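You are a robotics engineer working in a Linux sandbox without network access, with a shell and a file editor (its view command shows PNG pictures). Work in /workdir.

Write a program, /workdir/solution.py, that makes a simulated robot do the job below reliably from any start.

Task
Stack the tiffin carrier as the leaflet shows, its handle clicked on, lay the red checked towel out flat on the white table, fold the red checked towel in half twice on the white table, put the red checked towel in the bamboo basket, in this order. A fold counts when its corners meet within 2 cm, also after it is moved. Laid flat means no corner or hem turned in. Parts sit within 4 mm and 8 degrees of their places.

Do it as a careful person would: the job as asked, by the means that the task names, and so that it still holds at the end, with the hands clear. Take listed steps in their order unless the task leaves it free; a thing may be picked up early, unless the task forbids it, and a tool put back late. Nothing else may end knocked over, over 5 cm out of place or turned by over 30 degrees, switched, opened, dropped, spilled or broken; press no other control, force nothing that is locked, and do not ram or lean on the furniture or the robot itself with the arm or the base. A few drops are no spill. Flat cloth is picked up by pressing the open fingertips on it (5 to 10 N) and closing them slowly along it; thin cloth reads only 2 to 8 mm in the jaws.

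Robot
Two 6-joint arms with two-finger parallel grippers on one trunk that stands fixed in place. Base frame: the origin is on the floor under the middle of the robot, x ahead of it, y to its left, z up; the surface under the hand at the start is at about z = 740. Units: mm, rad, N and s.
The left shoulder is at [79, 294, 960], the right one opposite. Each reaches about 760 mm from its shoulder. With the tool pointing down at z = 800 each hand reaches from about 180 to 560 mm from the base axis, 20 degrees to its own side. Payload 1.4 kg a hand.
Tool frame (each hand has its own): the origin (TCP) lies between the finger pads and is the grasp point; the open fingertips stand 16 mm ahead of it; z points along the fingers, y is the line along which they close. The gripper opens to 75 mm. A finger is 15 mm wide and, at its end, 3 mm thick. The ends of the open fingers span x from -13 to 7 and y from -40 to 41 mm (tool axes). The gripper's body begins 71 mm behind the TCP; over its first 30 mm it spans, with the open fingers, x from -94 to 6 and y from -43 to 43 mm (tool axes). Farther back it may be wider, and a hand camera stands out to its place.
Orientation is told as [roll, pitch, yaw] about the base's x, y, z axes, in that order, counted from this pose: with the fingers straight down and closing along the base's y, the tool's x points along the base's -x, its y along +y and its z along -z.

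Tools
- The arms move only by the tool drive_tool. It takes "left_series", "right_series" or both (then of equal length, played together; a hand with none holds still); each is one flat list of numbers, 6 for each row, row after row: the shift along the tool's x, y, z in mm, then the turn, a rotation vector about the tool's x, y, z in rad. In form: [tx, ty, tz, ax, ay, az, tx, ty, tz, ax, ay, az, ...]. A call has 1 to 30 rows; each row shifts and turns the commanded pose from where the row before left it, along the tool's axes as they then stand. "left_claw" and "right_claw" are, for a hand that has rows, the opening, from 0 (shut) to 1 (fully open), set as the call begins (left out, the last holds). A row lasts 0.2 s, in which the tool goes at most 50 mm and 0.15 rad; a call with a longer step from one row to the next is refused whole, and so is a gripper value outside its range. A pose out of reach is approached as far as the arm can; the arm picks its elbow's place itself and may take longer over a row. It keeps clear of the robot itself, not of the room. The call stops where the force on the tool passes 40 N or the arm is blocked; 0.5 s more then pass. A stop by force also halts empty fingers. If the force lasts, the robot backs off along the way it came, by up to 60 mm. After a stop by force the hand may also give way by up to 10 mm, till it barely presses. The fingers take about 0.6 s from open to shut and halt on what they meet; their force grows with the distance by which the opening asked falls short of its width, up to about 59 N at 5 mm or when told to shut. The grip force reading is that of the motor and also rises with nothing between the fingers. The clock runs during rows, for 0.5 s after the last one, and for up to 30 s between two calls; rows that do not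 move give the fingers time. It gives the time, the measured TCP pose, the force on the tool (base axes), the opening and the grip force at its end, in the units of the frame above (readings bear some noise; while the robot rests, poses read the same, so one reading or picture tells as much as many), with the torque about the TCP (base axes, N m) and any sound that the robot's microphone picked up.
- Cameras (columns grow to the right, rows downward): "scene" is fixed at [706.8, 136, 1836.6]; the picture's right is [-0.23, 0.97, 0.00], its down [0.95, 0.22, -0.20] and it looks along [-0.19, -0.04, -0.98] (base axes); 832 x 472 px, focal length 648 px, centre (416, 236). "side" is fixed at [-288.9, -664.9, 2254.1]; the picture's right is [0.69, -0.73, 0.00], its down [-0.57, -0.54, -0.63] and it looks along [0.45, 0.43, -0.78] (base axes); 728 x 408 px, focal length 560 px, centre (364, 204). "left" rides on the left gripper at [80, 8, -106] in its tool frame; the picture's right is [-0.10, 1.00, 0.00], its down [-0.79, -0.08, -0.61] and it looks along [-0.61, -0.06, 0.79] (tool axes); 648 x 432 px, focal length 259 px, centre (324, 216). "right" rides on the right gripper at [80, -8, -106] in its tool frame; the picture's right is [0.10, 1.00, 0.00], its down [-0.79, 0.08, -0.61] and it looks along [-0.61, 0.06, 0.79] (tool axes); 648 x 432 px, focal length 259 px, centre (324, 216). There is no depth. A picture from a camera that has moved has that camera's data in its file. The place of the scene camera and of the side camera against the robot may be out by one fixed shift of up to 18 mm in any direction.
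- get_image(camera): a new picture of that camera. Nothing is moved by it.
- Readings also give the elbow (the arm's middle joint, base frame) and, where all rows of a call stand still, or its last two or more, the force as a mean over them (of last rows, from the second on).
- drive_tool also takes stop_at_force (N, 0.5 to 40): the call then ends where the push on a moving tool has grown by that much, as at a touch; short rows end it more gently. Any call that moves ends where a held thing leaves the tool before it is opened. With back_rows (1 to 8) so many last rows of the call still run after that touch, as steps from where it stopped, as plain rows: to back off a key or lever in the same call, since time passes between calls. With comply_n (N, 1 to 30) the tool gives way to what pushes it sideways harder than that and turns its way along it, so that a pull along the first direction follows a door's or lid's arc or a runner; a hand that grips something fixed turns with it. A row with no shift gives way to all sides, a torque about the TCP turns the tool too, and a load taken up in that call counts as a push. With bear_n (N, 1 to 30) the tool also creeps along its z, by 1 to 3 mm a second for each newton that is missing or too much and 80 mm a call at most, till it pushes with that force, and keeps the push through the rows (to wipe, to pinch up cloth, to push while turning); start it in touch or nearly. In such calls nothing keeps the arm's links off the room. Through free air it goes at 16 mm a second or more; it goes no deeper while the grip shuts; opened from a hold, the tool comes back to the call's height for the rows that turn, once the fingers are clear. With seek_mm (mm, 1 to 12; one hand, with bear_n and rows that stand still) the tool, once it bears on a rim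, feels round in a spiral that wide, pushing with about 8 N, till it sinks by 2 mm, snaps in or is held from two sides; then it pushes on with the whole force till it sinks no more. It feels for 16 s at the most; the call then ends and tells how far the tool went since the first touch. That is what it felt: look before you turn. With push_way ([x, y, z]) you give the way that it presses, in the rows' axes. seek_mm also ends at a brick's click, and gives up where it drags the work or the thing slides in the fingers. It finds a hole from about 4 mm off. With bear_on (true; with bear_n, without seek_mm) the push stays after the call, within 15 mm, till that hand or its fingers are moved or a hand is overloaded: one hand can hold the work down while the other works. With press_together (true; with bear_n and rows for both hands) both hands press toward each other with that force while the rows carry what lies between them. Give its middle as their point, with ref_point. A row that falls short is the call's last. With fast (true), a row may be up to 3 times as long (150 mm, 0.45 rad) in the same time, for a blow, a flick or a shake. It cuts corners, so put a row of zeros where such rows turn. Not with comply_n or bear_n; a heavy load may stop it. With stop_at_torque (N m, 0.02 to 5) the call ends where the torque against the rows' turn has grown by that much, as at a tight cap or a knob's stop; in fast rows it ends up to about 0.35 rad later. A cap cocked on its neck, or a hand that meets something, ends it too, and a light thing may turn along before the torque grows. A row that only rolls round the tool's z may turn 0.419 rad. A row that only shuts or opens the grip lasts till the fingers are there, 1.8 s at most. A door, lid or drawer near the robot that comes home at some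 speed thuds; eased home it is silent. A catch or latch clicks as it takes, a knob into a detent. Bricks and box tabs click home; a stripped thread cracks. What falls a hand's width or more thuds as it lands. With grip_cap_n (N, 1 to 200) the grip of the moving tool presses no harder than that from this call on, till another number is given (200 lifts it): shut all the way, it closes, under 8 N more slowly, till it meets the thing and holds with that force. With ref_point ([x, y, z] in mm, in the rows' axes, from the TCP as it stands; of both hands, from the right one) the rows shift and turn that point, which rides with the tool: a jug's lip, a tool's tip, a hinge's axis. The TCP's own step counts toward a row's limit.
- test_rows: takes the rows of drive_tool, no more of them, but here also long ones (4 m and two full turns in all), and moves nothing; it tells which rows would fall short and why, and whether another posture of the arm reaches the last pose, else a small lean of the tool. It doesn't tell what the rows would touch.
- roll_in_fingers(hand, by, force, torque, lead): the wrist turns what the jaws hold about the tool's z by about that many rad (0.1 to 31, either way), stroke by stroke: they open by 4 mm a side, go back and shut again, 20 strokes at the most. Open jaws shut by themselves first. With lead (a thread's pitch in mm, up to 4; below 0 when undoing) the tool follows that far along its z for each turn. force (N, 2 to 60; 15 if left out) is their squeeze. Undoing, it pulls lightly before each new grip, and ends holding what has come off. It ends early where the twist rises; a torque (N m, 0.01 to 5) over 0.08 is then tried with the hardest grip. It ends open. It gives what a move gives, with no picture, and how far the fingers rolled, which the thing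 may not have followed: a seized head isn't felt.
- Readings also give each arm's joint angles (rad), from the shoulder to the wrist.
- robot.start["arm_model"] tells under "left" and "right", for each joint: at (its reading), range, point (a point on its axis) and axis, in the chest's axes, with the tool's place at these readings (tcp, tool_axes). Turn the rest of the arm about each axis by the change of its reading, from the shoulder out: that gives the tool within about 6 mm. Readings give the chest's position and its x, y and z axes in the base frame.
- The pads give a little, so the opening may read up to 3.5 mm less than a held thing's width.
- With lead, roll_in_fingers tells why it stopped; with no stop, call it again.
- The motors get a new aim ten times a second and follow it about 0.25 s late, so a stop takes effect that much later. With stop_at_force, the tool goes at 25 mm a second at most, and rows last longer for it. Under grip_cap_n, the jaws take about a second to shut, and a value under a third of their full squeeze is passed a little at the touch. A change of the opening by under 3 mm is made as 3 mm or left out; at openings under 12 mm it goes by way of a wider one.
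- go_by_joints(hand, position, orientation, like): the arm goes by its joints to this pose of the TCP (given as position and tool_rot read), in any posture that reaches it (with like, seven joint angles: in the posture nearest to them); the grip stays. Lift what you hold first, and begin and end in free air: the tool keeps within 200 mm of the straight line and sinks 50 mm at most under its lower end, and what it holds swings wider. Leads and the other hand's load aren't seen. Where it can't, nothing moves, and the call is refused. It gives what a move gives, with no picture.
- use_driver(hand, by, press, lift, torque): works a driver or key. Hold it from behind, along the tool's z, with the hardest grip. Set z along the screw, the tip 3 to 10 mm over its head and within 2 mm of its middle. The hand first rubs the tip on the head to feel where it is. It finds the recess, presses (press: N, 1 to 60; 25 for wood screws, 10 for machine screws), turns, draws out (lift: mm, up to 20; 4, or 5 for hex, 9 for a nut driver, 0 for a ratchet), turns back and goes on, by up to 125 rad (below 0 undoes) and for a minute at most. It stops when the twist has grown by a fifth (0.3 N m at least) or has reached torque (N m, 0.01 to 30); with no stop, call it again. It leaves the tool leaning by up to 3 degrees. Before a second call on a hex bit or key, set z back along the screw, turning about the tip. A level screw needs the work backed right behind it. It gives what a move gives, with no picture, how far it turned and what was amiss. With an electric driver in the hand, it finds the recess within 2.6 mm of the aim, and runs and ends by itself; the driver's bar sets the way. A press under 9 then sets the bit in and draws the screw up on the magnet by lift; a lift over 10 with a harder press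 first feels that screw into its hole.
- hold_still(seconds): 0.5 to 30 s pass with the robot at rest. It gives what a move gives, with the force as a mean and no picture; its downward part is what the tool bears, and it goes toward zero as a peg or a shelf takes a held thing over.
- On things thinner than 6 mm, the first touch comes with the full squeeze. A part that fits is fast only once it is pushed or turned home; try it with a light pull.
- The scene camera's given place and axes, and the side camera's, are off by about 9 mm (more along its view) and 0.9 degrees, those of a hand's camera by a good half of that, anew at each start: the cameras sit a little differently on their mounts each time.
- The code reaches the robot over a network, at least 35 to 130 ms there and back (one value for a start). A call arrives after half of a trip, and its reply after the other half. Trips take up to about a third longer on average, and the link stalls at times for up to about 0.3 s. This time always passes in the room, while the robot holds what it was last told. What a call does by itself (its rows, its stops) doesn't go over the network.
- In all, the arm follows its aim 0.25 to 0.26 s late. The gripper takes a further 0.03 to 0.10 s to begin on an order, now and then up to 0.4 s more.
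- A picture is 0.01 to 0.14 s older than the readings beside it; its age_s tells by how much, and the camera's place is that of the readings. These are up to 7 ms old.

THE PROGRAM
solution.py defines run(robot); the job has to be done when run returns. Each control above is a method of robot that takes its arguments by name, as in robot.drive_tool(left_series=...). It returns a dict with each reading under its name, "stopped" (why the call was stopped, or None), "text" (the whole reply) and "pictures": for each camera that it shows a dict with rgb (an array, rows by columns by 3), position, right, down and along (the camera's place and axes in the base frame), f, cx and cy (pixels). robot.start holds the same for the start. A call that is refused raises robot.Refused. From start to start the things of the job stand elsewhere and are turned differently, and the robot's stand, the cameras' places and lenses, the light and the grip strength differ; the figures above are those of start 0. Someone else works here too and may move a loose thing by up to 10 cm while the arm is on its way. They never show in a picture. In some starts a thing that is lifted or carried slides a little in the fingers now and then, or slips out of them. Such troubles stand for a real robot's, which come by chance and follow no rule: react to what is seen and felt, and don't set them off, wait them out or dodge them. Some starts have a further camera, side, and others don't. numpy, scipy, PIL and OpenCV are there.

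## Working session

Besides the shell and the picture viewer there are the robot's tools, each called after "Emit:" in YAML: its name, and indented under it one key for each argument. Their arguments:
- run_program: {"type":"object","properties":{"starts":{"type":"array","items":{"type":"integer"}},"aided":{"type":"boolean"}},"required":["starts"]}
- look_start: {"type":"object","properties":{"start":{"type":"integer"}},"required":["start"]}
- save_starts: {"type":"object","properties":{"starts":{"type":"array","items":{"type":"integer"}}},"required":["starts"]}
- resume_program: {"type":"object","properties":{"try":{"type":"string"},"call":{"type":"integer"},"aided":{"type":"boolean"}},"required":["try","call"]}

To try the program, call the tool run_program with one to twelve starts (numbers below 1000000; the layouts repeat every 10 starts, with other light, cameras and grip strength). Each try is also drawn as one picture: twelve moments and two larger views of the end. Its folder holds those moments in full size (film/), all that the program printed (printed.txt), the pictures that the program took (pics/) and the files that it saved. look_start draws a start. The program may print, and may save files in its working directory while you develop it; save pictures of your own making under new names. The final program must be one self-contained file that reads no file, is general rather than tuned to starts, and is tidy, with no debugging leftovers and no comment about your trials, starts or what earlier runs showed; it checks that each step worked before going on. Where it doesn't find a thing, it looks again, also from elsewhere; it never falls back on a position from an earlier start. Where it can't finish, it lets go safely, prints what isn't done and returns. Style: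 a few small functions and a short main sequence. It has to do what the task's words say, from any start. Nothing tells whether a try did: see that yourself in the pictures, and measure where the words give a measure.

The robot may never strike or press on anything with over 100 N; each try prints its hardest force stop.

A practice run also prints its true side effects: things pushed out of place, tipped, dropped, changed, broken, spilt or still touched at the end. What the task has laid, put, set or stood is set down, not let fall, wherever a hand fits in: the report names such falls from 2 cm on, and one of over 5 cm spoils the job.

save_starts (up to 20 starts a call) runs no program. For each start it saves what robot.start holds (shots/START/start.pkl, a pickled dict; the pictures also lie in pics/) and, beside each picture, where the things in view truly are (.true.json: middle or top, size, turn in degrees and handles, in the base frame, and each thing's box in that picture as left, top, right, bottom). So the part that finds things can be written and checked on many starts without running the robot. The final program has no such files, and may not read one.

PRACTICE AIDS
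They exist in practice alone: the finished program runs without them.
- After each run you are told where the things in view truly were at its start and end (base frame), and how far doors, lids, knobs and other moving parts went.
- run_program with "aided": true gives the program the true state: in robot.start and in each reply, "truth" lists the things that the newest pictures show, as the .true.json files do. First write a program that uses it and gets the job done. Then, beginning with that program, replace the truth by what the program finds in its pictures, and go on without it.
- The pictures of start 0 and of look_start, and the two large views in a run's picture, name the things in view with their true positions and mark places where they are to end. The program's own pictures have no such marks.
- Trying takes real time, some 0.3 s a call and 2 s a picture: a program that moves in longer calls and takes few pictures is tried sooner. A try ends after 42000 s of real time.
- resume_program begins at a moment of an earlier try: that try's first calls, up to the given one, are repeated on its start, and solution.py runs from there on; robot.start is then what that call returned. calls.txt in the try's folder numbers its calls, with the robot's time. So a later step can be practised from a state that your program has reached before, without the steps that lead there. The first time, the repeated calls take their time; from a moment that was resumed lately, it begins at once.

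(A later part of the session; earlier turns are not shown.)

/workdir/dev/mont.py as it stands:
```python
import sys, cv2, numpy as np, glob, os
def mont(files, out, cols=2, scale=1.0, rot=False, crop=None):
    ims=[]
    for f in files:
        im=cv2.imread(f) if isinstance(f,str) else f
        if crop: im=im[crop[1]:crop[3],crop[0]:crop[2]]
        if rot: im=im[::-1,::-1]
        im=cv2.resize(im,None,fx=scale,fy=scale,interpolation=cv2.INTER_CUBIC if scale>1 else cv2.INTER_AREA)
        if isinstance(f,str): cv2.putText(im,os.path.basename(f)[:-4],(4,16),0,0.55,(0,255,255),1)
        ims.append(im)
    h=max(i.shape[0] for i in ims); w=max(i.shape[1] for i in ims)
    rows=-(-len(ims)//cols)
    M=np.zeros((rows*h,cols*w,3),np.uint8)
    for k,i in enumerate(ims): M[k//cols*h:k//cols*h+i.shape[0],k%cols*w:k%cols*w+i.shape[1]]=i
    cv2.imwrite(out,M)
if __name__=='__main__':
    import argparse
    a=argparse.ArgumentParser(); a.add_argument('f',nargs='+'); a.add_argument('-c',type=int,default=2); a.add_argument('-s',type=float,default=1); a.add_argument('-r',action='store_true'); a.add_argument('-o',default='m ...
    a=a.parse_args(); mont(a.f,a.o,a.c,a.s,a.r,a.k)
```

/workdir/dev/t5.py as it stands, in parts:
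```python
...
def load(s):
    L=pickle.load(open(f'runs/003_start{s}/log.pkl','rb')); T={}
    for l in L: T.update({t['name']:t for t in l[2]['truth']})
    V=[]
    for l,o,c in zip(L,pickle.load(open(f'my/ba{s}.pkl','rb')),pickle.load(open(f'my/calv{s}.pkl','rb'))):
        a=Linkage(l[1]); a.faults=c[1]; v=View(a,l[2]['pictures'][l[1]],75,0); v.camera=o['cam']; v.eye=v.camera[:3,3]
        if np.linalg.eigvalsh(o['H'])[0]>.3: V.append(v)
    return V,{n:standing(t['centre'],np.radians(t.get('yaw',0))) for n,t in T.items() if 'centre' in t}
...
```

```bash
cd /workdir; cat src/10_geometry.py src/20_model.py src/40_arm.py
```

```text
"""Stack the tiffin carrier, then spread the towel, fold it twice and put it in the basket.

Lengths are in mm, angles in rad. A pose is a 4 x 4 matrix in the base frame.
"""
import collections
import functools
import itertools

import cv2
import numpy as np
from scipy.ndimage import gaussian_filter1d, map_coordinates, maximum_filter1d
from scipy.optimize import least_squares, minimize
from scipy.spatial.distance import cdist
from scipy.spatial.transform import Rotation

TABLE = 740.0
UP = np.array([0.0, 0.0, 1.0])
DOWN = np.diag([-1.0, 1.0, -1.0, 1.0])      # the tool pointing down and closing along y
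inv, norm = np.linalg.inv, np.linalg.norm


class Trouble(Exception):
    """A step did not work."""


# ---------------------------------------------------------------- geometry

def shift(*offset):
    pose = np.eye(4)
    pose[:3, 3] = np.hstack(offset)
    return pose


def turn(axis, angle):
    i, j = {"x": (1, 2), "y": (2, 0), "z": (0, 1)}[axis]
    pose = np.eye(4)
    pose[i, i] = pose[j, j] = np.cos(angle)
    pose[j, i], pose[i, j] = np.sin(angle), -np.sin(angle)
    return pose


def step_pose(step):
    """The pose that a shift and a rotation vector lead to."""
    pose = shift(step[:3])
    pose[:3, :3] = cv2.Rodrigues(np.array(step[3:], float))[0]
    return pose


def step_between(start, end):
    change = inv(start) @ end
    return np.r_[change[:3, 3], Rotation.from_matrix(change[:3, :3]).as_rotvec()]


def apply(pose, points):
    return np.asarray(points, float) @ pose[:3, :3].T + pose[:3, 3]


def standing(xy, yaw=0.0, z=TABLE):
    return shift(xy[:2], z) @ turn("z", yaw)


def raised(pose, height):
    return shift(0, 0, height) @ pose


def bearing(vector):
    return np.arctan2(vector[1], vector[0])


def wrapped(angle, period=2 * np.pi):
    return (angle + period / 2) % period - period / 2


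def unit(vectors):
    return vectors / (norm(vectors, axis=-1, keepdims=True) + 1e-9)


def circle(count):
    angles = np.arange(count) * 2 * np.pi / count
    return np.c_[np.cos(angles), np.sin(angles), np.zeros(count)]


def grid(xs, ys, z):
    return np.stack(np.meshgrid(xs, ys, [z], indexing="ij"), -1)[:, :, 0]


def disk(size):
    return cv2.getStructuringElement(cv2.MORPH_ELLIPSE, (size, size))


# ---------------------------------------------------------------- the arms' build

UPPER_ARM, FOREARM, FOREARM_BEND = 264.0, 252.24, 0.2402
JOINT_LOW = np.array([-2.58, -1.53, 0.40, -1.535, -1.535, -2.059])
JOINT_HIGH = np.array([2.58, 2.059, 3.054, 1.535, 1.535, 2.059])
TIP = np.array([5.0, 0.0, 16.0])            # the fingertips, in the tool frame

# What separates the true pose from the reading: six joint offsets, the sag of joints 2 to 5 (rad per
# N m), and the misplacements of camera and shoulder. Typical values, and how far they may be off.
FAULTS = np.r_[np.zeros(6), 0.0007, 0.0007, 0.008, 0.005, np.zeros(6), 0, 0, 0, 0, -0.019, 0]
FAULT_SPREAD = np.r_[0.008, 0.008, 0.008, 0.04, 0.04, 0.04, 0.0002, 0.0002, 0.002, 0.002,
                     4, 3.5, 8, 0.008, 0.008, 0.008, 10, 4, 7, 0.005, 0.005, 0.003]
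PLAY = np.array([0.0014, 0.0002, 0, 0, 0.0004, 0.0005])
STIFFNESS = np.array([80, 80, 80, 10, 10, 10])      # N m per rad


class Linkage:
    """The kinematics of one arm, with its faults as far as they are known."""

    def __init__(self, name):
        self.name = name
        self.side = 1 if name == "left" else -1
        self.base = np.array([60.0, 300.0 * self.side, 960.0])
        self.mount = shift(79.7, 7.4 * self.side, -106.2) @ turn("z", np.pi / 2 + 0.098 * self.side) @ turn("x", -0.6585)
        self.faults = FAULTS.copy()
        self.held, self.hold = None, np.eye(4)      # the part in the hand, and the tool's pose in its axes

    def links(self, q):
        """The frames after each joint, and last the tool's."""
        first = shift(self.base) @ turn("z", q[0])
        second = first @ shift(20, 0, 0) @ turn("y", q[1])
        third = second @ shift(0, 0, UPPER_ARM) @ turn("y", q[2] - FOREARM_BEND)
        fourth = third @ shift(0, 0, FOREARM) @ turn("y", q[3] + FOREARM_BEND - np.pi)
        fifth = fourth @ shift(0, 0, -74) @ turn("x", q[4])
        sixth = fifth @ turn("z", q[5])
        return np.array([first, second, third, fourth, fifth, sixth, sixth @ DOWN @ shift(44, 0, 166.3)])

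    def joints(self, pose):
        """The joint angles for a tool pose; an elbow angle below its range means out of reach."""
        wrist = apply(pose, [-44, 0, -166.3]) - self.base
        swing = bearing(wrist)
        m = turn("z", -swing) @ pose @ DOWN
        pitch, roll, spin = np.arctan2(m[0, 2], m[2, 2]), -np.arcsin(np.clip(m[1, 2], -1, 1)), np.arctan2(m[1, 0], m[1, 1])
        out, up = norm(wrist[:2]) + 74 * np.sin(pitch) - 20, wrist[2] + 74 * np.cos(pitch)
        bend = np.arccos(np.clip((out ** 2 + up ** 2 - UPPER_ARM ** 2 - FOREARM ** 2) / (2 * UPPER_ARM * FOREARM), -1, 1))
        shoulder = np.arctan2(out, up) - np.arctan2(FOREARM * np.sin(bend), UPPER_ARM + FOREARM * np.cos(bend))
        elbow = bend + FOREARM_BEND
        return np.array([swing, shoulder, elbow, np.pi + pitch - shoulder - elbow, roll, spin])

    def weight_torques(self, q):
        frames = self.links(q)
        at = frames[:, :3, 3]
        centres = np.array([*(at[1:4] + at[2:5]) / 2, at[4] - 60 * frames[4, :3, 2], (frames[6] @ inv(self.hold))[:3, 3]])
        weights = np.outer([12.8, 10.8, 7.8, 7.8, self.held.weight if self.held else 0], -UP)
        axes = [frames[0, :3, 1]] * 3 + [frames[3, :3, 0]]
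        return np.array([np.cross(centres[j:] - at[j + 1], weights[j:]).sum(0) @ axes[j] for j in range(4)]) / 1000

    def winding(self, q, force):
        """The step of the command by which the fingertips push straight down with this force, and do not slide."""
        frames = self.links(q)
        levers = np.cross(frames[range(6), :3, [2, 1, 1, 1, 0, 2]], apply(frames[6], TIP) - frames[:6, :3, 3])[:, 2] / 1000
        return step_between(frames[6], self.links(q - force * levers / STIFFNESS)[6])

    @staticmethod
    def joint_errors(torques, faults):
        loaded_play = np.array([0, 0, 0.002, 0.003]) * np.tanh(torques / 0.05)
        return faults[:6] + np.r_[0, faults[6:10] * torques + loaded_play, 0]

    def shoulder_error(self, faults):
        return shift(self.base) @ step_pose(faults[16:]) @ shift(-self.base)

    def true_pose(self, q, torques, faults):
        return self.shoulder_error(faults) @ self.links(q + self.joint_errors(torques, faults))[-1]

    def motor_angles(self, pose):
        """What the motors must read for the tool to be truly at this pose."""
        q = self.joints(inv(self.shoulder_error(self.faults)) @ pose)
        return q - self.joint_errors(self.weight_torques(q), self.faults)

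    def leeway(self, pose):
        """How far the joints stay from their ends at this pose; below 0 it is out of reach."""
        q = self.joints(inv(self.shoulder_error(self.faults)) @ pose) - self.faults[:6]
        return min((q - JOINT_LOW).min(), (JOINT_HIGH - q).min())

    def comfortable(self, pose):
        return self.leeway(pose) > 0.1 and self.joints(pose)[2] > 0.72

    def leaning(self, point, lean=0.0, spin=0.0, roll=0.0):
        """The tool at a point, its fingers leaning away from the shoulder."""
        away = bearing(np.asarray(point) - self.base)
        return shift(point) @ turn("z", away) @ turn("y", -lean) @ turn("x", roll) @ turn("z", spin) @ DOWN

    def easy(self, point, spin=0.0, roll=0.0, least=0.0):
        """The most upright pose at a point that the arm reaches in comfort."""
        for lean in np.arange(least, 1.5, 0.05):
            pose = self.leaning(point, lean, spin, roll)
            if self.comfortable(pose):
                return pose
        raise Trouble(f"a place is out of the {self.name} hand's reach")

    def eased(self, pose):
        """A pose, tipped away from the shoulder by the little that may be needed to reach it."""
        pivot = shift(pose[:3, 3]) @ turn("z", bearing(pose[:3, 3] - self.base))
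        tipped = (pivot @ turn("y", -lean) @ inv(pivot) @ pose for lean in np.arange(0, 0.25, 0.04))
        return next((option for option in tipped if self.leeway(option) > 0.08), pose)


# ---------------------------------------------------------------- moving

class Arm(Linkage):
    """One arm of the robot. All poses given to it and told by it are true ones."""

    def __init__(self, rig, name):
        super().__init__(name)
        self.rig = rig
        self.play = np.zeros(6)
        self.angles = self.joints(self.read_pose())
        self.mount[:3, 3] = apply(inv(self.read_pose()), rig.readings["pictures"][name]["position"])
        self.boxes = np.array([[[-40, -34, -62], [10, 34, -28]],                                    # roots of the fingers
                               [[-94, -48, -130], [10, 48, -62]],                                   # gripper body
                               [[-110, -65, -280], [20, 65, -130]],                                 # wrist
                               [[0, -14, -150], [80, 14, -105]],                                    # camera stalk
                               [[66, 8 * self.side - 17, -132], [104, 8 * self.side + 17, -92]]])   # camera

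    def reading(self, what):
        return self.rig.readings[f"{self.name}_{what}"]

    def read_pose(self):
        roll, pitch, yaw = self.reading("tool_rot")
        return shift(self.reading("position")) @ turn("z", yaw) @ turn("y", pitch) @ turn("x", roll) @ DOWN

    def follow(self):
        angles = self.joints(self.read_pose())
        self.play = np.clip(self.play - (angles - self.angles), -PLAY, PLAY)
        self.angles = angles

    @property
    def pose(self):
        return self.true_pose(self.angles + self.play, self.weight_torques(self.angles + self.faults[:6]), self.faults)

    @property
    def opening(self):
        return self.reading("opening")

    def line(self, start, end, pace=40.0, count=0):
        """Poses along the straight way; a wide turn goes round the side that the wrist allows."""
        yaw = (self.joints(end) - self.joints(start))[[0, 5]].sum()
        yaw += wrapped(bearing((end @ inv(start))[:2, :2].ravel() @ [[1, 0], [0, -1], [0, 1], [1, 0]]) - yaw)
        rest = step_between(start, turn("z", -yaw) @ end)[3:]
        way = end[:3, 3] - start[:3, 3]
        count = max(count, 1 + int(norm(way) / pace), 1 + int((abs(yaw) + norm(rest)) / 0.135))
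        poses = []
        for part in np.arange(1, count + 1) / count:
            pose = turn("z", yaw * part) @ start @ step_pose(np.r_[0, 0, 0, rest * part])
            pose[:3, 3] = start[:3, 3] + way * part
            poses.append(pose)
        return poses

    def sweep(self, start, end, pace=45.0):
        """Poses along the way on which all joints turn evenly."""
        error = self.shoulder_error(self.faults)
        first, last = (self.joints(inv(error) @ pose) for pose in (start, end))
        poses = [error @ self.links(q)[-1] for q in np.linspace(first, last, 9)]
        steps = np.array([step_between(a, b) for a, b in zip(poses, poses[1:])])
        count = 1 + int(8 * max(norm(steps[:, :3], axis=1).max() / pace, norm(steps[:, 3:], axis=1).max() / 0.135))
        return [error @ self.links(q)[-1] for q in np.linspace(first, last, count + 1)[1:]]

    def through(self, poses, pace=40.0):
        return [pose for start, end in zip(poses, poses[1:]) for pose in self.line(start, end, pace)]

    def rows(self, path):
        poses = [self.read_pose()] + [self.links(self.motor_angles(pose) - self.play)[-1] for pose in path]
        return [step_between(start, end) for start, end in zip(poses, poses[1:])]

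    def clearance(self, pose, obstacles):
        """The gap between forearm and hand, fingertips aside, and the obstacles or the table."""
        middles, halves = self.boxes.mean(1), np.diff(self.boxes, axis=1)[:, 0] / 2
        gaps = np.maximum(abs(apply(inv(pose), obstacles)[:, None] - middles) - halves, 0)
        lowest = apply(pose, middles)[:, 2] - halves @ abs(pose[2, :3])
        forearm = np.linspace(*self.links(self.joints(pose))[2:4, :3, 3], 7)
        return min(norm(gaps, axis=-1).min(), cdist(forearm, obstacles).min() - 35, lowest.min() - TABLE + 12)

    def run(self, path, claw=None, still=0, **options):
        return self.rig.drive({self: path}, claw, still, **options)

    def move(self, pose, pace=40.0, within=None, **options):
        """Go straight to a pose; with `within`, correct the soft joints' error down to that many mm."""
        self.run(self.line(self.pose, pose, pace), **options)
        if within:
            self.settle(pose, within)

    def settle(self, pose, within):
        for attempt in range(8):
            error = step_between(self.pose, pose)
            if norm(error[:3]) < within and norm(error[3:]) * 100 < within:
                return
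            if attempt > 4 and norm(error[:3]) > 8:
                raise Trouble(f"the {self.name} hand is blocked")
            self.run(self.line(self.pose, self.pose @ step_pose(error * (0.9 if attempt < 2 else 0.6))))

    def grip(self, opening, still=3, **options):
        return self.run([], opening, still, **options)

    def press(self, force, still=12):
        """Push straight down with this force."""
        self.run([], still=still, bear_n=force, push_way=(-self.pose[2, :3]).tolist())

    def look(self):
        picture = self.rig.robot.get_image(camera=self.name)["pictures"][self.name]
        return View(self, picture, self.opening, self.play)


class Rig:
    """The robot with its two arms."""

    def __init__(self, robot):
        self.robot, self.readings, self.heard = robot, robot.start, ""
        self.left, self.right = self.arms = Arm(self, "left"), Arm(self, "right")

    def other(self, arm):
        return self.arms[arm is self.left]

    def drive(self, paths, claw=None, still=0, **options):
        """Follow paths of equal length, one for each arm named; True at a touch. `claw` is an opening in mm."""
        if any(arm.leeway(pose) < -0.03 for arm, path in paths.items() for pose in path):
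            raise Trouble("a move is out of reach")
        return self.play({arm: arm.rows(path) for arm, path in paths.items()}, claw, still, **options)

    def play(self, steps, claw=None, still=0, **options):
        rows = {arm: steps[arm] + [np.zeros(6)] * still for arm in steps}
        for first in range(0, max(map(len, rows.values())), 30):
            for arm in rows:
                options[f"{arm.name}_series"] = np.ravel(rows[arm][first:first + 30]).tolist()
                if claw is not None:
                    options[f"{arm.name}_claw"] = claw / 75
            self.readings = self.robot.drive_tool(**options)
            self.heard += str(self.readings.get("heard", ""))
            for arm in self.arms:
                arm.follow()
            if self.readings["stopped"] and "stop_at_force" in options:
                return True
            if self.readings["stopped"]:
                raise Trouble(self.readings["stopped"])
        return False


def is_free(arm, path, obstacles, gap=8.0):
    return all(arm.leeway(pose) > 0.02 and arm.clearance(pose, obstacles) > gap for pose in path)


def route(arm, start, end, obstacles, load=()):
    """A way on which the hand, its fingertips and the points of its load pass above the obstacles."""
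    points = np.vstack([TIP + [0, -25, 0], TIP, TIP + [0, 25, 0], *load])

    def passes(pose):
        offsets = apply(pose, points)[:, None] - obstacles
        return not ((norm(offsets[..., :2], axis=-1) < 22) & (offsets[..., 2] < 6)).any()

    def lifted(pose, height, inward):
        if height <= pose[2, 3] and not inward:
            return pose
        return arm.eased(shift(unit((arm.base - pose[:3, 3])[:2]) * inward, max(0, height - pose[2, 3])) @ pose)

    gap = min(10, arm.clearance(start, obstacles) - 1, arm.clearance(end, obstacles) - 1)
    detours = sorted(itertools.product((0, 110, 170, 215, 250, 275), (0, 40, 90, 150), (0, 40, 90, 150)), key=sum)
    for connect, (height, first, second) in itertools.product((arm.line, arm.sweep), detours):
        up, down = lifted(start, TABLE + height, first), lifted(end, TABLE + height, second)
        if is_free(arm, (up, down), obstacles, gap):
            fine, path = (arm.line(start, up, pace) * (up is not start) + connect(up, down, pace)
                          + arm.line(down, end, pace) * (down is not end) for pace in (15, 30 if len(load) else 45))
            if is_free(arm, fine, obstacles, gap) and all(map(passes, fine[1:-2])):
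                return path
    return None


def travel(arm, pose, obstacles, claw=None, within=None):
    path = route(arm, arm.pose, pose, obstacles, apply(inv(arm.hold), arm.held.body) if arm.held else ())
    if path is None:
        raise Trouble(f"the {arm.name} hand finds no free way")
    arm.run(path, claw)
    if within:
        arm.settle(pose, within)


def rise(arm, height):
    """Go straight up to a height over the table, or as far as the arm reaches."""
    poses = (arm.eased(raised(arm.pose, lift)) for lift in np.arange(20, TABLE + height + 20 - arm.pose[2, 3], 20))
    arm.run(arm.through([arm.pose, *itertools.takewhile(lambda pose: arm.leeway(pose) > 0.03, poses)]))
```

```bash
cd /workdir; cat dev/debug.py dev/resume.py dev/x20.py dev/build.sh dev/dry.py; ls dev
```

```text
# ==== development only ====
import pickle as _pk, time as _time, traceback as _tb, os as _os, re as _re
np.set_printoptions(precision=1, suppress=True, linewidth=200)
def _fmt(x):
    if isinstance(x, np.ndarray) and x.shape == (4, 4):
        R = x[:3, :3] if x[2, 2] > 0 else x[:3, :3] @ DOWN[:3, :3]
        return '<%.1f %.1f %.1f | y%.1f p%.1f r%.1f>' % (*x[:3, 3], *Rotation.from_matrix(R).as_euler('ZYX', degrees=True))
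    if isinstance(x, (float, np.floating)): return '%.2f' % x
    if isinstance(x, np.ndarray): return str(np.round(x, 1).tolist()).replace(' ', '')
    if isinstance(x, (list, tuple)): return '(' + ' '.join(map(_fmt, x)) + ')'
    return str(x)
def note(*a):
    with open('log.txt', 'a') as f: print(*map(_fmt, a), file=f)
class _Spy:
    def __init__(s, robot):
        s.r = robot; s.start = robot.start; s.Refused = robot.Refused; s.n = 0; s.seen = {}; s.truth = {}; s.tell(robot.start)
    def tell(s, r):
        for t in r.get('truth', []):
            s.truth[t['name']] = t
            if not _re.search('tier|tiffin|towel|basket', t['name']): continue
            d = (t.get('centre'), t.get('yaw'), t.get('tilt')) if 'own_corners' not in t else (np.array(t['own_corners']).astype(int).tolist(), t['lies_open'], t['top_z'])
            if d[0] and s.seen.get(t['name']) != d: s.seen[t['name']] = d; note('      TRUE', t['name'], str(d).replace('.0', '').replace(' ', ''))
    def get_image(s, **k):
        r = s.r.get_image(**k); s.n += 1; s.last = r; s.tell(r); return r
    def drive_tool(s, **k):
        r = s.r.drive_tool(**k); s.n += 1
        for h in ('left', 'right'):
            if h + '_series' in k:
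                _rig.readings = r; a = getattr(_rig, h); a.follow()
                note('   .', s.n, h[0], 't%.0f' % r['clock'], 'n%d' % (len(k[h + '_series']) // 6), a.pose @ shift(TIP), 'F', np.array(r[h + '_contact_force']), 'op', r[h + '_opening'], *[f'{a}={b}' for a, b in k.items() if 'series' not in a and 'claw' not in a])
        extra = {a: b for a, b in r.items() if b and not _re.match(r'(left|right)_|chest|clock|text|pictures|truth|stops so far|.*joints allow', a)}
        if extra: note('   !!', s.n, str(extra)[:330])
        s.tell(r); return r
    def __getattr__(s, a):
        s.n += 1; return getattr(s.r, a)
_init = Rig.__init__
def _init2(self, robot):
    global _rig
    _rig = self; _init(self, robot)
Rig.__init__ = _init2
_look = Arm.look
def _look2(self):
    v = _look(self); r = self.rig.robot; v.n = r.n; _os.makedirs('v', exist_ok=True)
    P = dict(r.last['pictures'][self.name]); P['rgb'] = cv2.imencode('.png', P['rgb'])[1]
    _pk.dump((self.name, P, self.opening, self.play, self.faults, dict(r.truth, mount=self.mount)), open('v/%03d.pkl' % r.n, 'wb')); note('   look', r.n, self.name); return v
Arm.look = _look2
_cal = calibrate
def calibrate(arms, *a):
    t = _time.time(); _cal(arms, *a)
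    for arm in arms: note('   cal', arm.name, np.degrees(arm.faults[:6]), arm.faults[10:13], arm.faults[16:19], '%.1fs' % (_time.time() - t), ''.join(str(len(d)) for v, d in a[0] if v.arm is arm))
_run = run
def run(robot):
    t = _time.time()
    try: _run(_Spy(robot))
    except Exception: note(_tb.format_exc()); print(_tb.format_exc()[-200:])
    note('real', _time.time() - t)
def keep_state(scene):
    r = scene.rig.robot; note('STATE', r.n)
    _pk.dump(dict(faults=[a.faults for a in scene.rig.arms], mounts=[a.mount for a in scene.rig.arms], frame=scene.frame, edge=scene.edge, n=r.n, truth=r.truth, pos=scene.rig.readings['left_position'], rpos=scene.rig.readings['right_position'], box=None if scene.towel is None else (*scene.towel[:4], [tuple(s) for s in scene.towel.corners])), open('state%d.pkl' % r.n, 'wb'))
def resumed(robot):
    import glob, pickle
    import os; S = [pickle.load(open(f, 'rb')) for f in glob.glob('/workdir/runs/*_%s/state*.pkl' % os.getcwd().split('_')[-1])]
    S = min(S, key=lambda s: norm(np.subtract(s['pos'], robot.start['left_position'])) + norm(np.subtract(s.get('rpos', robot.start['right_position']), robot.start['right_position'])) + 0.01 * ('rpos' not in s))
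    robot.start['pictures'] = {h: dict(position=[0, 0, 0]) for h in ('left', 'right')}
    scene = Scene(Rig(robot))
    for arm, f, m in zip(scene.rig.arms, S['faults'], S['mounts']): arm.faults, arm.mount = f, m
    scene.frame, scene.edge = S['frame'], S['edge']
    scene.mounted, scene.loose = scene.loose, []
    for part in scene.mounted: part.pose = raised(scene.frame, part.seat)
    robot.truth = {**S['truth'], **robot.truth}; robot.n = globals().get('CALL', S['n'])
    if S.get('box'): scene.towel = Box(*S['box'][:4], [Spot(*s) for s in S['box'][4]])
    scene.gauge = scene.frame[:2, 3] - S['truth']['tiffin frame']['centre'][:2] if S['truth'] else 0
    note('resumed', S['n'], scene.frame, scene.edge, scene.gauge)
    return scene
def snap(scene, cams=('scene',)):
    r = scene.rig.robot
    for c in cams:
        p = r.get_image(camera=c)['pictures'][c]['rgb']; cv2.imwrite('s%03d_%s.png' % (r.n, c), np.asarray(p)[..., ::-1]); note('snap', r.n)
def true_corners(scene):
    return np.array(scene.rig.robot.truth['red checked towel']['own_corners'])[:, :2] + scene.gauge
def tip(pose): return apply(pose, TIP)
def run(robot):
    scene = resumed(robot)
    persist(scene, [lay_flat, fold_once, fold_again, put_in_basket][globals().get('FIRST', 0):], lambda scene: None, tries=1)
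#!/bin/bash
# build.sh [extra dev files placed before debug.py]
cd /workdir; cat src/*.py "$@" dev/debug.py > solution.py; python3 -m py_compile solution.py; rm -rf __pycache__
# kinematic dry run of the towel steps over all layouts
import lib
from lib import *
import traceback
class Bot:
    class Refused(Exception): pass
    def __init__(s): s.start=pickle.load(open('/workdir/shots/0/start.pkl','rb')); s.R=dict(s.start); s.t=0
    def drive_tool(s,**k):
        s.R=R=dict(s.R); R['stopped']=None; n=0
        for h in ('left','right'):
            if h+'_series' not in k: continue
            r,p,y=R[h+'_tool_rot']; P=shift(R[h+'_position'])@turn('z',y)@turn('y',p)@turn('x',r)@DOWN
            for row in np.reshape(k[h+'_series'],(-1,6)):
                assert norm(row[:3])<=50 and norm(row[3:])<=.15,row
                P=P@step_pose(row)
            n=len(k[h+'_series'])//6
            R[h+'_position']=P[:3,3]; R[h+'_tool_rot']=Rotation.from_matrix((P@DOWN)[:3,:3]).as_euler('xyz')
            if h+'_claw' in k: R[h+'_opening']=max(3,k[h+'_claw']*75)
        s.t+=.6+.2*n
        return R
class V: n=0
Arm.look=lambda s:V
lib.look_closer=lambda sc,a,s:(look_at(sc,a,s.place,240),s)[1]
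lib.keep_state=lambda s:0
def cf(scene,arm,place,sizes,height):
    look_at(scene,arm,place); scene.towel=Box(place,np.eye(2),np.array(sizes),0,[])
lib.check_fold=cf
def make(s):
    d=rundir(11,s); T=getview(d,looks(d)[10]).truth; scene=Scene(Rig(Bot()))
    scene.frame=standing(T['tiffin frame']['centre'],np.radians(T['tiffin frame']['yaw'])); scene.edge=standing((T['white table']['top'][0]-T['white table']['size'][1]/2,0))
    scene.mounted,scene.loose=scene.loose,[]
    for part in scene.mounted: part.pose=raised(scene.frame,part.seat)
    B=standing(T['bamboo basket']['centre'],wrapped(np.radians(T['bamboo basket']['yaw']),np.pi/2)); lib.basket_in=lambda v:B
    for a in scene.rig.arms: park(a)
    return scene,T
def spot(p,mid):
    a=bearing(mid-p); return Spot(p,np.array([heading(a-np.pi/4),heading(a+np.pi/4)]),.8)
def flat(scene):
    m=scene.spot(195,0); return Box(m,np.eye(2),np.array([334.,334]),0,[spot(m+167*np.array(w),m) for w in ((-1,1),(-1,-1),(1,1),(1,-1))])
def s_trail(scene): pinch(scene,scene.rig.right,spot(np.array([450.,-330]),np.array([480.,-280]))); trail(scene); pinch(scene,scene.rig.left,Spot(scene.spot(70,-80),np.array([[1.,0]]),0)); let_lie(scene,scene.rig.arms)
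def s_spread(scene):
    park(scene.rig.left); take_hem(scene,flat(scene).corners[:2]); carry(scene,[lifted(scene,100),abreast(scene,290,1,150,350)])
    for span in (430,350,292): lay_over_edge(scene,functools.partial(abreast,scene,span,.8),min(345,690-span),335,6)
    let_lie(scene,scene.rig.arms,38)
def s_f1(scene): park(scene.rig.left); scene.towel=flat(scene); fold_once(scene)
for s in (20,21,22,13,24,25,16,27,28,29):
    scene,T=make(s); out=[]
    for f in (s_trail,s_spread,s_f1,fold_again,put_in_basket):
        try: f(scene); out.append('%d'%scene.rig.robot.t)
        except Exception as e:
            out.append('%s: %s %s'%(f.__name__,e,[(x.name,x.lineno) for x in traceback.extract_tb(e.__traceback__)][1:]))
            scene.holding=[]
            for a in scene.rig.arms: park(a)
    print(s,scene.edge[0,3],scene.frame[:2,3],*out)
base0.py
base1.py
build.sh
cal1.py
cal2.py
cal3.py
cal4.py
debug.py
dry.py
e1.py
e2.py
e3.py
ed.py
lg.sh
lib.py
lk.sh
mont.py
mv.sh
resume.py
sh2.py
show.py
t1.py
t10.py
t11.py
t12.py
t13.py
t14.py
t15.py
t16.py
t17.py
t18.py
t19.py
t2.py
t20.py
t21.py
t22.py
t23.py
t3.py
t30.py
t31.py
t32.py
t33.py
t34.py
t35.py
t36.py
t37.py
t38.py
t39.py
t4.py
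t40.py
t41.py
t42.py
t5.py
t6.py
t7.py
t8.py
t9.py
tips.py
tl.sh
top.py
tops.py
vw.py
x1.py
x10.py
x11.py
x12.py
x13.py
x14.py
x15.py
x16.py
x17.py
x18.py
x2.py
x20.py
x3.py
x4.py
x5.py
x6.py
x7.py
x8.py
x9.py
zoom.py
```

```bash
cd /workdir; sed -n 1,140p src/60_tiffin.py; cat dev/tops.py dev/vw.py dev/mv.sh dev/tl.sh dev/lg.sh dev/ed.py
```

```text
# ---------------------------------------------------------------- what stands where

class Scene:
    """What is known of the things on the table."""

    def __init__(self, rig):
        self.rig = rig
        self.sightings, self.fingertips = [], []
        self.loose = [Tier(name, FRAME_FLOOR + level * TIER_PITCH) for level, name in enumerate(TIERS)]
        self.loose += [Lid("lid", FRAME_FLOOR + 3 * TIER_PITCH), Handle("handle", ROD_HEIGHT + 8.5)]
        self.mounted, self.frame, self.edge = [], None, None
        self.towel, self.holding = None, []         # the towel's box as last seen, and the arms that hold it
        self.done = set()

    @property
    def stacked(self):
        return min(len(self.mounted), len(TIERS))

    def obstacles(self, without=None):
        points = [apply(part.pose, part.body) for part in self.loose + self.mounted if part is not without and part.pose is not None]
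        points.append(apply(self.frame, [(x, 0, z) for x in (-ROD_OFFSET, ROD_OFFSET) for z in np.linspace(0, ROD_HEIGHT, 13)]))
        return np.vstack(points)

    def around(self, arm):
        """The obstacles for an arm, with the other hand among them."""
        other = self.rig.other(arm)
        hand = [point for box in other.boxes for point in itertools.product(*np.linspace(*box, 3).T)]
        return np.vstack([self.obstacles(), apply(other.pose, hand + [TIP])])

    def spot(self, depth, aside):
        """A place in the free part of the table, from the near edge and from the middle of that part."""
        return apply(self.edge, [depth, np.clip(self.frame[1, 3] - 335, -140, -30) + aside, 0])[:2]

    def rims(self, view):
        """The rims of the loose tiers in a view, as the calibration takes them."""
        view.tiers = find_tiers(view)
        return [((part.name, self.round), TABLE + RIM_HEIGHT, view.tiers[part.name]) for part in self.loose if part.name in view.tiers]

    @property
    def round(self):
        return len(self.fingertips)

    def free_places(self, part):
        places = apply(self.edge, grid(np.arange(100, 221, 30), np.arange(-60, 141, 40), 0).reshape(-1, 3))[:, :2]
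        room = norm(places[:, None] - self.obstacles(part)[:, :2], axis=-1).min(1)
        order = (norm(places - [420, 80], axis=1) - 2 * np.minimum(room, 170)).argsort()
        return places[order][room[order] > 80][:3]


# Postures to look from: x, y, lean, spin and roll.
LOOKOUTS = {"right": ((400, -190, 0, 0, 0), (400, -110, 0, 1.0, -0.3), (430, -90, 0, -1.2, 0.3),
                      (300, -130, 0, 0.5, 0.3), (480, -120, 0.35, 0.2, 0)),
            "left": ((360, 300, 0, 0, 0), (420, 330, 0, -1.2, 0.3), (400, 120, 0, -0.6, 0), (500, 130, 0.4, 0, 0),
                     (410, 160, 0, 1.7, -0.35), (300, 130, 0, 0.4, -0.3), (420, 140, 0, 0.4, 0.2))}


def look_around(arm):
    views = []
    for x, y, lean, spin, roll in LOOKOUTS[arm.name]:
        arm.run(arm.sweep(arm.pose, arm.easy((x, y, TABLE + 225 + 35 * arm.side), spin, roll, lean)), claw=75)
        views.append(arm.look())
    return views


def survey(scene):
    """Look over the table from several postures, calibrate both arms by it and find the carrier's parts."""
    left, right = scene.rig.arms
    park(left)
    rise(right, 180)
    from_right = look_around(right)
    park(right)
    from_left = look_around(left)
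    scene.fingertips += [(views[-1], fingertip_pixels(views)) for views in (from_right, from_left)]
    views = from_right + from_left
    for _ in range(2):
        sightings = [(view, scene.rims(view)) for view in views]
        calibrate(scene.rig.arms, scene.sightings + sightings, scene.fingertips[:2])
    scene.sightings += sightings
    for part in scene.loose:
        part.pose = part.find(views)
    frame, score = find_frame(from_left, scene.stacked, scene.loose)
    if not scene.mounted or frame_near(from_left, scene.stacked, scene.frame, 0.02, 0)[1] < 0.8 * score or not in_frame(scene, frame):
        scene.frame = frame
    scene.edge = find_table_edge(views)
    for part in scene.mounted:
        part.pose = raised(scene.frame, part.seat)
    if scene.mounted and scene.loose and scene.loose[0].pose is not None:
        scene.loose.insert(0, scene.mounted.pop())      # the top part is to be checked again
    note('survey', scene.frame, *[part.pose for part in scene.loose])


def park(arm):
    rise(arm, 240)
    arm.run(arm.sweep(arm.pose, arm.easy((280, 400 * arm.side, TABLE + 260))))


# ---------------------------------------------------------------- taking and setting down parts

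Plan = collections.namedtuple("Plan", "arm start grip goal")


def plan_move(scene, arm, part, grips, goals, approach):
    """The best way to take a part and bring it to one of the goals, or None.

    `approach` gives the tool's poses from its arrival near a goal to the goal itself.
    """
    def comfort(poses):
        leeway = min(map(arm.leeway, poses))
        gap = min(arm.clearance(pose, obstacles) for pose in poses) if leeway > 0.04 else 0
        return min(leeway, 0.25) + min(gap, 18) / 60 + min(arm.leeway(poses[-1]), 0.6) / 10 if gap > 7 else -np.inf

    obstacles, options = scene.obstacles(part), []
    for grip in grips:
        starts = [(comfort(from_above(start, grip.pose)), start) for start in part.stances()]
        ends = [(comfort(approach(goal, grip.pose)), goal) for goal in goals]
        starts, ends = (sorted(found, key=lambda item: -item[0])[:2] for found in (starts, ends))
        options += [(min(a, b) + max(a, b) / 10 - grip.cost, start, grip, goal)
                    for (a, start), (b, goal) in itertools.product(starts, ends) if min(a, b) > 0]
    for _, start, grip, goal in sorted(options, key=lambda option: -option[0])[:8]:
        if in_frame(scene, start) or route(arm, from_above(start, grip.pose)[0], approach(goal, grip.pose)[0],
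                                           obstacles, apply(inv(grip.pose), part.body)):
            return Plan(arm, start, grip, goal)
    return None


def from_above(pose, hold):
    return [raised(pose, 60) @ hold, pose @ hold]


def in_frame(scene, pose):
    return norm((pose - scene.frame)[:2, 3]) < 25


def check_hold(arm):
    """Look how the part sits in the hand. Gives the view, with the part blanked out."""
    part, view = arm.held, arm.look()
    pose = part.in_hand(view, view.tool @ inv(arm.hold)) if arm.opening > 0.8 else None
    if pose is None:
        raise Trouble(f"the {part.name} is not in the hand as it should be")
    arm.hold = inv(pose) @ view.tool
# tops.py run:start[:k1,k2] ... [cN] [pN]: all 'towel' looks of runs
from top import *
A=sys.argv[1:]; c=([int(a[1:]) for a in A if a[0]=='c'] or [4])[0]; p=([int(a[1:]) for a in A if a[0]=='p'] or [340])[0]; h=([int(a[1:]) for a in A if a[0]=='h'] or [250])[0]; ims=[]
for a in A:
    if not a[0].isdigit(): continue
    r,s,*k=a.split(':'); d=rundir(int(r),s); L=[l.split()[1] for l in open(d+'/log.txt') if l.startswith('towel')]
    if k: L=[L[int(i)] for i in k[0].split(',')]
    ims+=[topview([getview(d,int(n)) for n in l.split(',')],h,p/2/h)[0] for l in L]
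mont(ims,'/workdir/my/a.png',min(c,len(ims)),1)
# vw.py run start n1 n2-n3 ... [tK: K-th towel map] [cN] [sF]: hand views + top maps
from top import *
d=rundir(int(sys.argv[1]),sys.argv[2]); A=sys.argv[3:]
c=[int(a[1:]) for a in A if a[0]=='c'] or [3]; s=[float(a[1:]) for a in A if a[0]=='s'] or [.6]; ims=[]
S={int(os.path.basename(f)[1:].split('_')[0]):f for f in glob.glob(d+'/s[0-9]*.png')}
for a in A:
    if a[0].isdigit():
        for n in sorted(looks(d)+list(S)):
            if int(a.split('-')[0])<=n<=int(a.split('-')[-1]): ims.append(lab(cv2.resize(cv2.imread(S[n]),(648,368),interpolation=cv2.INTER_AREA) if n in S else getview(d,n).raw[:368].copy(),n))
    if a[0]=='t':
        l=[l.split()[1] for l in open(d+'/log.txt') if l.startswith('towel')][int(a[1:])]
        t=topview([getview(d,int(n)) for n in l.split(',')],230,648/460)[0]; ims.append(t[140:508,:648].copy())
mont(ims,'/workdir/my/a.png',c[0],s[0])
#!/bin/bash
# mv.sh run start first last: compact move log between two call numbers
awk -v a=$3 -v b=$4 '/^ +(\.|look) /{n=$2} n>=a&&n<=b' /workdir/runs/$(printf %03d $1)_*start$2/log.txt | grep -v "^   look" | sed 's/  */ /g; s/TRUE red checked towel/T/; s/ | / /; s/ t[0-9]* n/ n/' | { [ -n "$F" ] && cat || sed 's/ F \[[^ ]*//'; } | sed -E '/^ \./s/(-?[0-9]+)\.[0-9]([ >,]|\])/\1\2/g' | cut -c1-${W:-130} | head -c ${CAP:-3500}
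#!/bin/bash
# tl.sh run start [from-regex]: short towel log (last truth before each towel line)
sed -n "/${3:-resumed\|STATE}/,\$p" /workdir/runs/$(printf %03d $1)_*start$2/log.txt | awk '/TRUE red/{t=$0; next} /^ +(\.|look|TRUE|cal)/{next} /^ +(File|~|\^)/{next} /^towel|^FOLD|^END/{sub(/ *TRUE red checked towel/,"  T",t); print t} {print}' | sed 's/\.[0-9]\([],]\)/\1/g; s/ r-\?0.0//' | cut -c1-${W:-170} | head -c ${CAP:-4000}
#!/bin/bash
# lg.sh run start from-regex to-regex [grep -E keep]   (output capped)
sed -n "/$3/,/$4/p" /workdir/runs/$(printf %03d $1)_*start$2/log.txt | grep -v "!! [0-9]* {'stops so far" | grep -E "${5:-.}" | sed 's/  */ /g; s/TRUE tiffin /T /; s/TRUE red checked/T/; s/TRUE /T /; s/ | / /g; s/ p-\?0.0 r-\?0.0//g; s/ 740.0//g; s/ left$//; s/ push_way=.*//' | cut -c1-${W:-150} | head -c ${CAP:-5000}
import glob
def _p(p): return '/workdir/'+p if '/' in p else glob.glob('/workdir/src/'+p+'*')[0]
def sub(p,*pairs):
    p=_p(p); s=open(p).read()
    for a,b in zip(pairs[::2],pairs[1::2]):
        assert s.count(a)==1,(p,a,s.count(a)); s=s.replace(a,b)
    open(p,'w').write(s)
def cut(p,a,b,new):
    p=_p(p); s=open(p).read(); i=s.index(a); j=s.index(b,i+1) if b else len(s); open(p,'w').write(s[:i]+new+s[j:])
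```

```bash
cd /workdir; grep -n "class Scene" -A45 src/50_parts.py | head -80; cat dev/lib.py; python3 - <<'E'
import json
d=json.load(open('shots/0/pics/'+[f for f in __import__('os').listdir('shots/0/pics') if 'scene' in f and 'true' in f][0]))
for t in (d if isinstance(d,list) else d.get('things',d)):
    if 'towel' in str(t) or 'basket' in str(t): print(t)
E
```

```text
import glob,pickle,sys,time,json,os
os.environ['OPENBLAS_NUM_THREADS']='1'
for _f in sorted(glob.glob('/workdir/src/*.py')): exec(compile(open(_f).read(),_f,'exec'))
from mont import mont
np.set_printoptions(precision=2,suppress=True,linewidth=170)
def bgr(x,g=150): return np.clip(x[...,::-1]*g,0,255).astype(np.uint8).copy()
def note(*a): pass
class FakeRig:
    def __init__(s):
        s.readings=pickle.load(open('/workdir/shots/0/start.pkl','rb')); s.left,s.right=s.arms=Arm(s,'left'),Arm(s,'right')
def rundir(r,s=None): return sorted(glob.glob(f'/workdir/runs/{r:03d}_*'+('' if s is None else f'start{s}')))[0]
def getview(d,n,faults=None):
    h,P,op,play,fl,truth=pickle.load(open(f'{d}/v/{n:03d}.pkl','rb')); P['rgb']=cv2.imdecode(P['rgb'],1)
    a=getattr(FakeRig(),h); a.mount=truth.pop('mount',a.mount); a.faults=fl if faults is None else faults[h]; v=View(a,P,op,play); v.truth=truth; v.n=n; v.raw=P['rgb'][...,::-1].copy(); return v
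def looks(d): return sorted(int(os.path.basename(f)[:-4]) for f in glob.glob(d+'/v/*.pkl'))
def lab(im,t): cv2.putText(im,str(t),(4,18),0,.6,(0,255,255),2); return im
def dots(im,v,X,col=(0,255,255),k=1):
    for p in v.pixels(X).reshape(-1,2): cv2.circle(im,tuple(np.clip(np.round((p+.5)*k-.5),-99,9999).astype(int)),1,col,-1)
import re
def PP(t):
    x,y,z,a,b,c=map(float,re.findall(r'-?\d+\.\d+',t)[:6]); return shift(x,y,z)@turn('z',np.radians(a))@turn('y',np.radians(b))@turn('x',np.radians(c))
def rigid(A,B):
    a,b=A.mean(0),B.mean(0); H=(A-a).T@(B-b); th=np.arctan2(H[0,1]-H[1,0],H[0,0]+H[1,1]); return shift(b,0)@turn('z',th)@shift(-a,0)
def surveyed(r,s):
    """calibrated survey views, gauge (mine->truth), truth"""
    d=rundir(r,s); f=f'/workdir/my/cal_{r}_{s}.pkl'; N=looks(d)[:11]
    if not os.path.exists(f):
        V=[getview(d,n) for n in N]; rig=FakeRig()
        for v in V: v.arm=getattr(rig,v.arm.name)
        tips=[(W[0],fingertip_pixels(W)) for W in (V[:5],V[5:])]
        for _ in range(2):
            S=[(v,find_tiers(v)) for v in V]; calibrate(rig.arms,S,tips)
        C=np.array([np.median([rim_centre(v,t[k],TABLE+RIM_HEIGHT) for v,t in S if k in t],0)[:2] for k in TIERS])
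        pickle.dump(({a.name:a.faults for a in rig.arms},rigid(C,np.array([V[-1].truth[k]['centre'][:2] for k in TIERS]))),open(f,'wb'))
    F,G=pickle.load(open(f,'rb')); V=[getview(d,n,F) for n in N]
    return V,G,V[-1].truth
SETS=[(7,0),(8,1),(8,2),(8,3),(7,4),(8,5),(8,6),(8,7),(8,8),(8,9)]
def gauge_of(d):
    L=open(d+'/log.txt').read().split('\n'); lk=None
    for l in L:
        if l.startswith('   look'): lk=int(l.split()[1])
        if l.startswith('survey'): break
    sv=[PP(t) for t in re.findall('<.*?>',l)][:4]; v=getview(d,lk)
    return rigid(np.array([p[:2,3] for p in sv]),np.array([v.truth[k]['centre'][:2] for k in ('tiffin frame',)+TIERS]))
def held_views(r,s):
    d=rundir(r,s); G=gauge_of(d); out=[]; k=-1; name=''; prev=None
    for l in open(d+'/log.txt'):
        if l.startswith('nominal'): k+=1; name=TIERS[k]; prev=PP(l)@DOWN
        if l.startswith('take'): name=l[5:].split(' left')[0].split(' right')[0]; prev=PP(l)@DOWN
        if l.startswith('   look'): n=int(l.split()[1])
        if l.startswith('held'):
            g=PP(l)@DOWN; v=getview(d,n); v.arm.held=Tier('a',0) if 'tier' in name else Lid('l',0); v.arm.hold=g
            v.torques=v.arm.weight_torques(v.angles+v.arm.faults[:6]); v.place(v.arm.faults); out.append((name,v,prev,g,G)); prev=g
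    return out
def scene_of(r,s,name='state*.pkl'):
    S=pickle.load(open(sorted(glob.glob(rundir(r,s)+'/'+name))[-1],'rb')); scene=Scene(FakeRig())
    for arm,f,m in zip(scene.rig.arms,S['faults'],S['mounts']): arm.faults,arm.mount=f,m
    scene.frame,scene.edge=S['frame'],S['edge']; scene.mounted,scene.loose=scene.loose,[]
    for part in scene.mounted: part.pose=raised(scene.frame,part.seat)
    return scene
def before(d,pat,k):
    N=[];out=[]
    for l in open(d+'/log.txt'):
        if l.startswith('   look'): N.append(int(l.split()[1]))
        if re.match(pat,l): out.append((N[-k:],l))
    return out
def views_after(d,N):
    h=getview(d,N[-1]).arm.name; nxt=[n for n in looks(d) if n>N[-1]][:8]
    F=[v.arm.faults for v in (getview(d,n) for n in nxt) if v.arm.name==h]
    return [getview(d,n,{h:F[0]} if F else None) for n in N]
{'name': 'red checked towel', 'centre': [499.0, -306.0, 760.0], 'corners': [[603.0, -285.0, 746.0], [463.0, -205.0, 755.0], [386.0, -354.0, 741.0], [524.0, -396.0, 741.0]], 'top_z': 803.0, 'own_corners': [[603.0, -285.0, 746.0], [523.0, -346.0, 741.0], [386.0, -354.0, 741.0], [516.0, -252.0, 784.0]], 'lies_open': 0.2, 'box': [126, 122, 246, 249]}
{'name': 'towel basket', 'top': [535.0, 496.0, 744.0], 'size': [219.0, 219.0], 'yaw': -93.0}
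{'name': 'bamboo basket', 'centre': [535.0, 496.0, 757.0], 'size': [225.0, 225.0, 35.0], 'yaw': -93.0, 'tilt': 0, 'foot_top_z': [740.0, 775.0], 'box': [562, 227, 728, 395]}
```

View /workdir/start0/pics/000_scene.png

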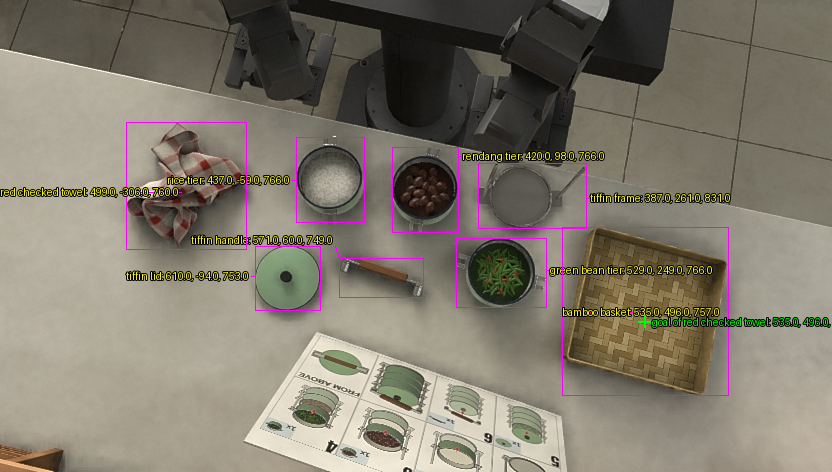

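```bash
cd /workdir/dev; python3 tops.py 37:31 37:33 37:35 c6 p260; cat top.py; cat zoom.py
```

```text
# top.py run start n1,n2 n3 ... : top-down maps with outline and true corners
from lib import *
def topview(V,half=230,k=1.0,c=None):
    o=Outline(V); c=(o.points.min(0)+o.points.max(0))/2 if c is None else c
    P=grid(c[0]-np.arange(-half,half,1/k),c[1]-np.arange(-half,half,1/k),TABLE+2)
    im=bgr(np.dstack([table_map(V,lambda v:np.ascontiguousarray(v.rgb[...,i]),P)[0] for i in range(3)]),180)
    px=lambda p:tuple(np.round((half-(np.asarray(p)[:2]-c))[::-1]*k).astype(int))
    for p in o.points[::2]: cv2.circle(im,px(p),0,(0,160,0),-1)
    for i,p in enumerate(V[-1].truth.get('red checked towel',{}).get('own_corners',[])): cv2.putText(im,str(i),px(p),0,.5,(255,0,0),1); cv2.circle(im,px(p),2,(255,0,0),-1)
    for s in o.corners():
        for n in s.normals: cv2.line(im,px(s.place),px(s.place+12*n),(0,255,255),1)
        cv2.putText(im,'%.2f'%s.quality,px(s.place-14*s.normals.sum(0)+[0,14]),0,.45,(0,0,0),1)
    return lab(im,V[-1].n),o,px
if __name__=='__main__':
    d=rundir(int(sys.argv[1]),sys.argv[2])
    mont([topview([getview(d,int(n)) for n in a.split(',')])[0] for a in sys.argv[3:]],'/workdir/my/a.png',3,1)
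# zoom.py run start n... [cN]: crops round the fingertips
from lib import *
d=rundir(int(sys.argv[1]),sys.argv[2]); A=sys.argv[3:]; c=([int(a[1:]) for a in A if a[0]=='c'] or [6])[0]; ims=[]
for a in A:
    if a[0]=='r': d=rundir(*[f(x) for f,x in zip((int,str),a[1:].split(':'))])
    if a[0].isdigit():
        for n in looks(d):
            if int(a.split('-')[0])<=n<=int(a.split('-')[-1]): ims.append(lab(getview(d,n).raw[90:280,194:454].copy(),n))
mont(ims,'/workdir/my/a.png',c,1)
```

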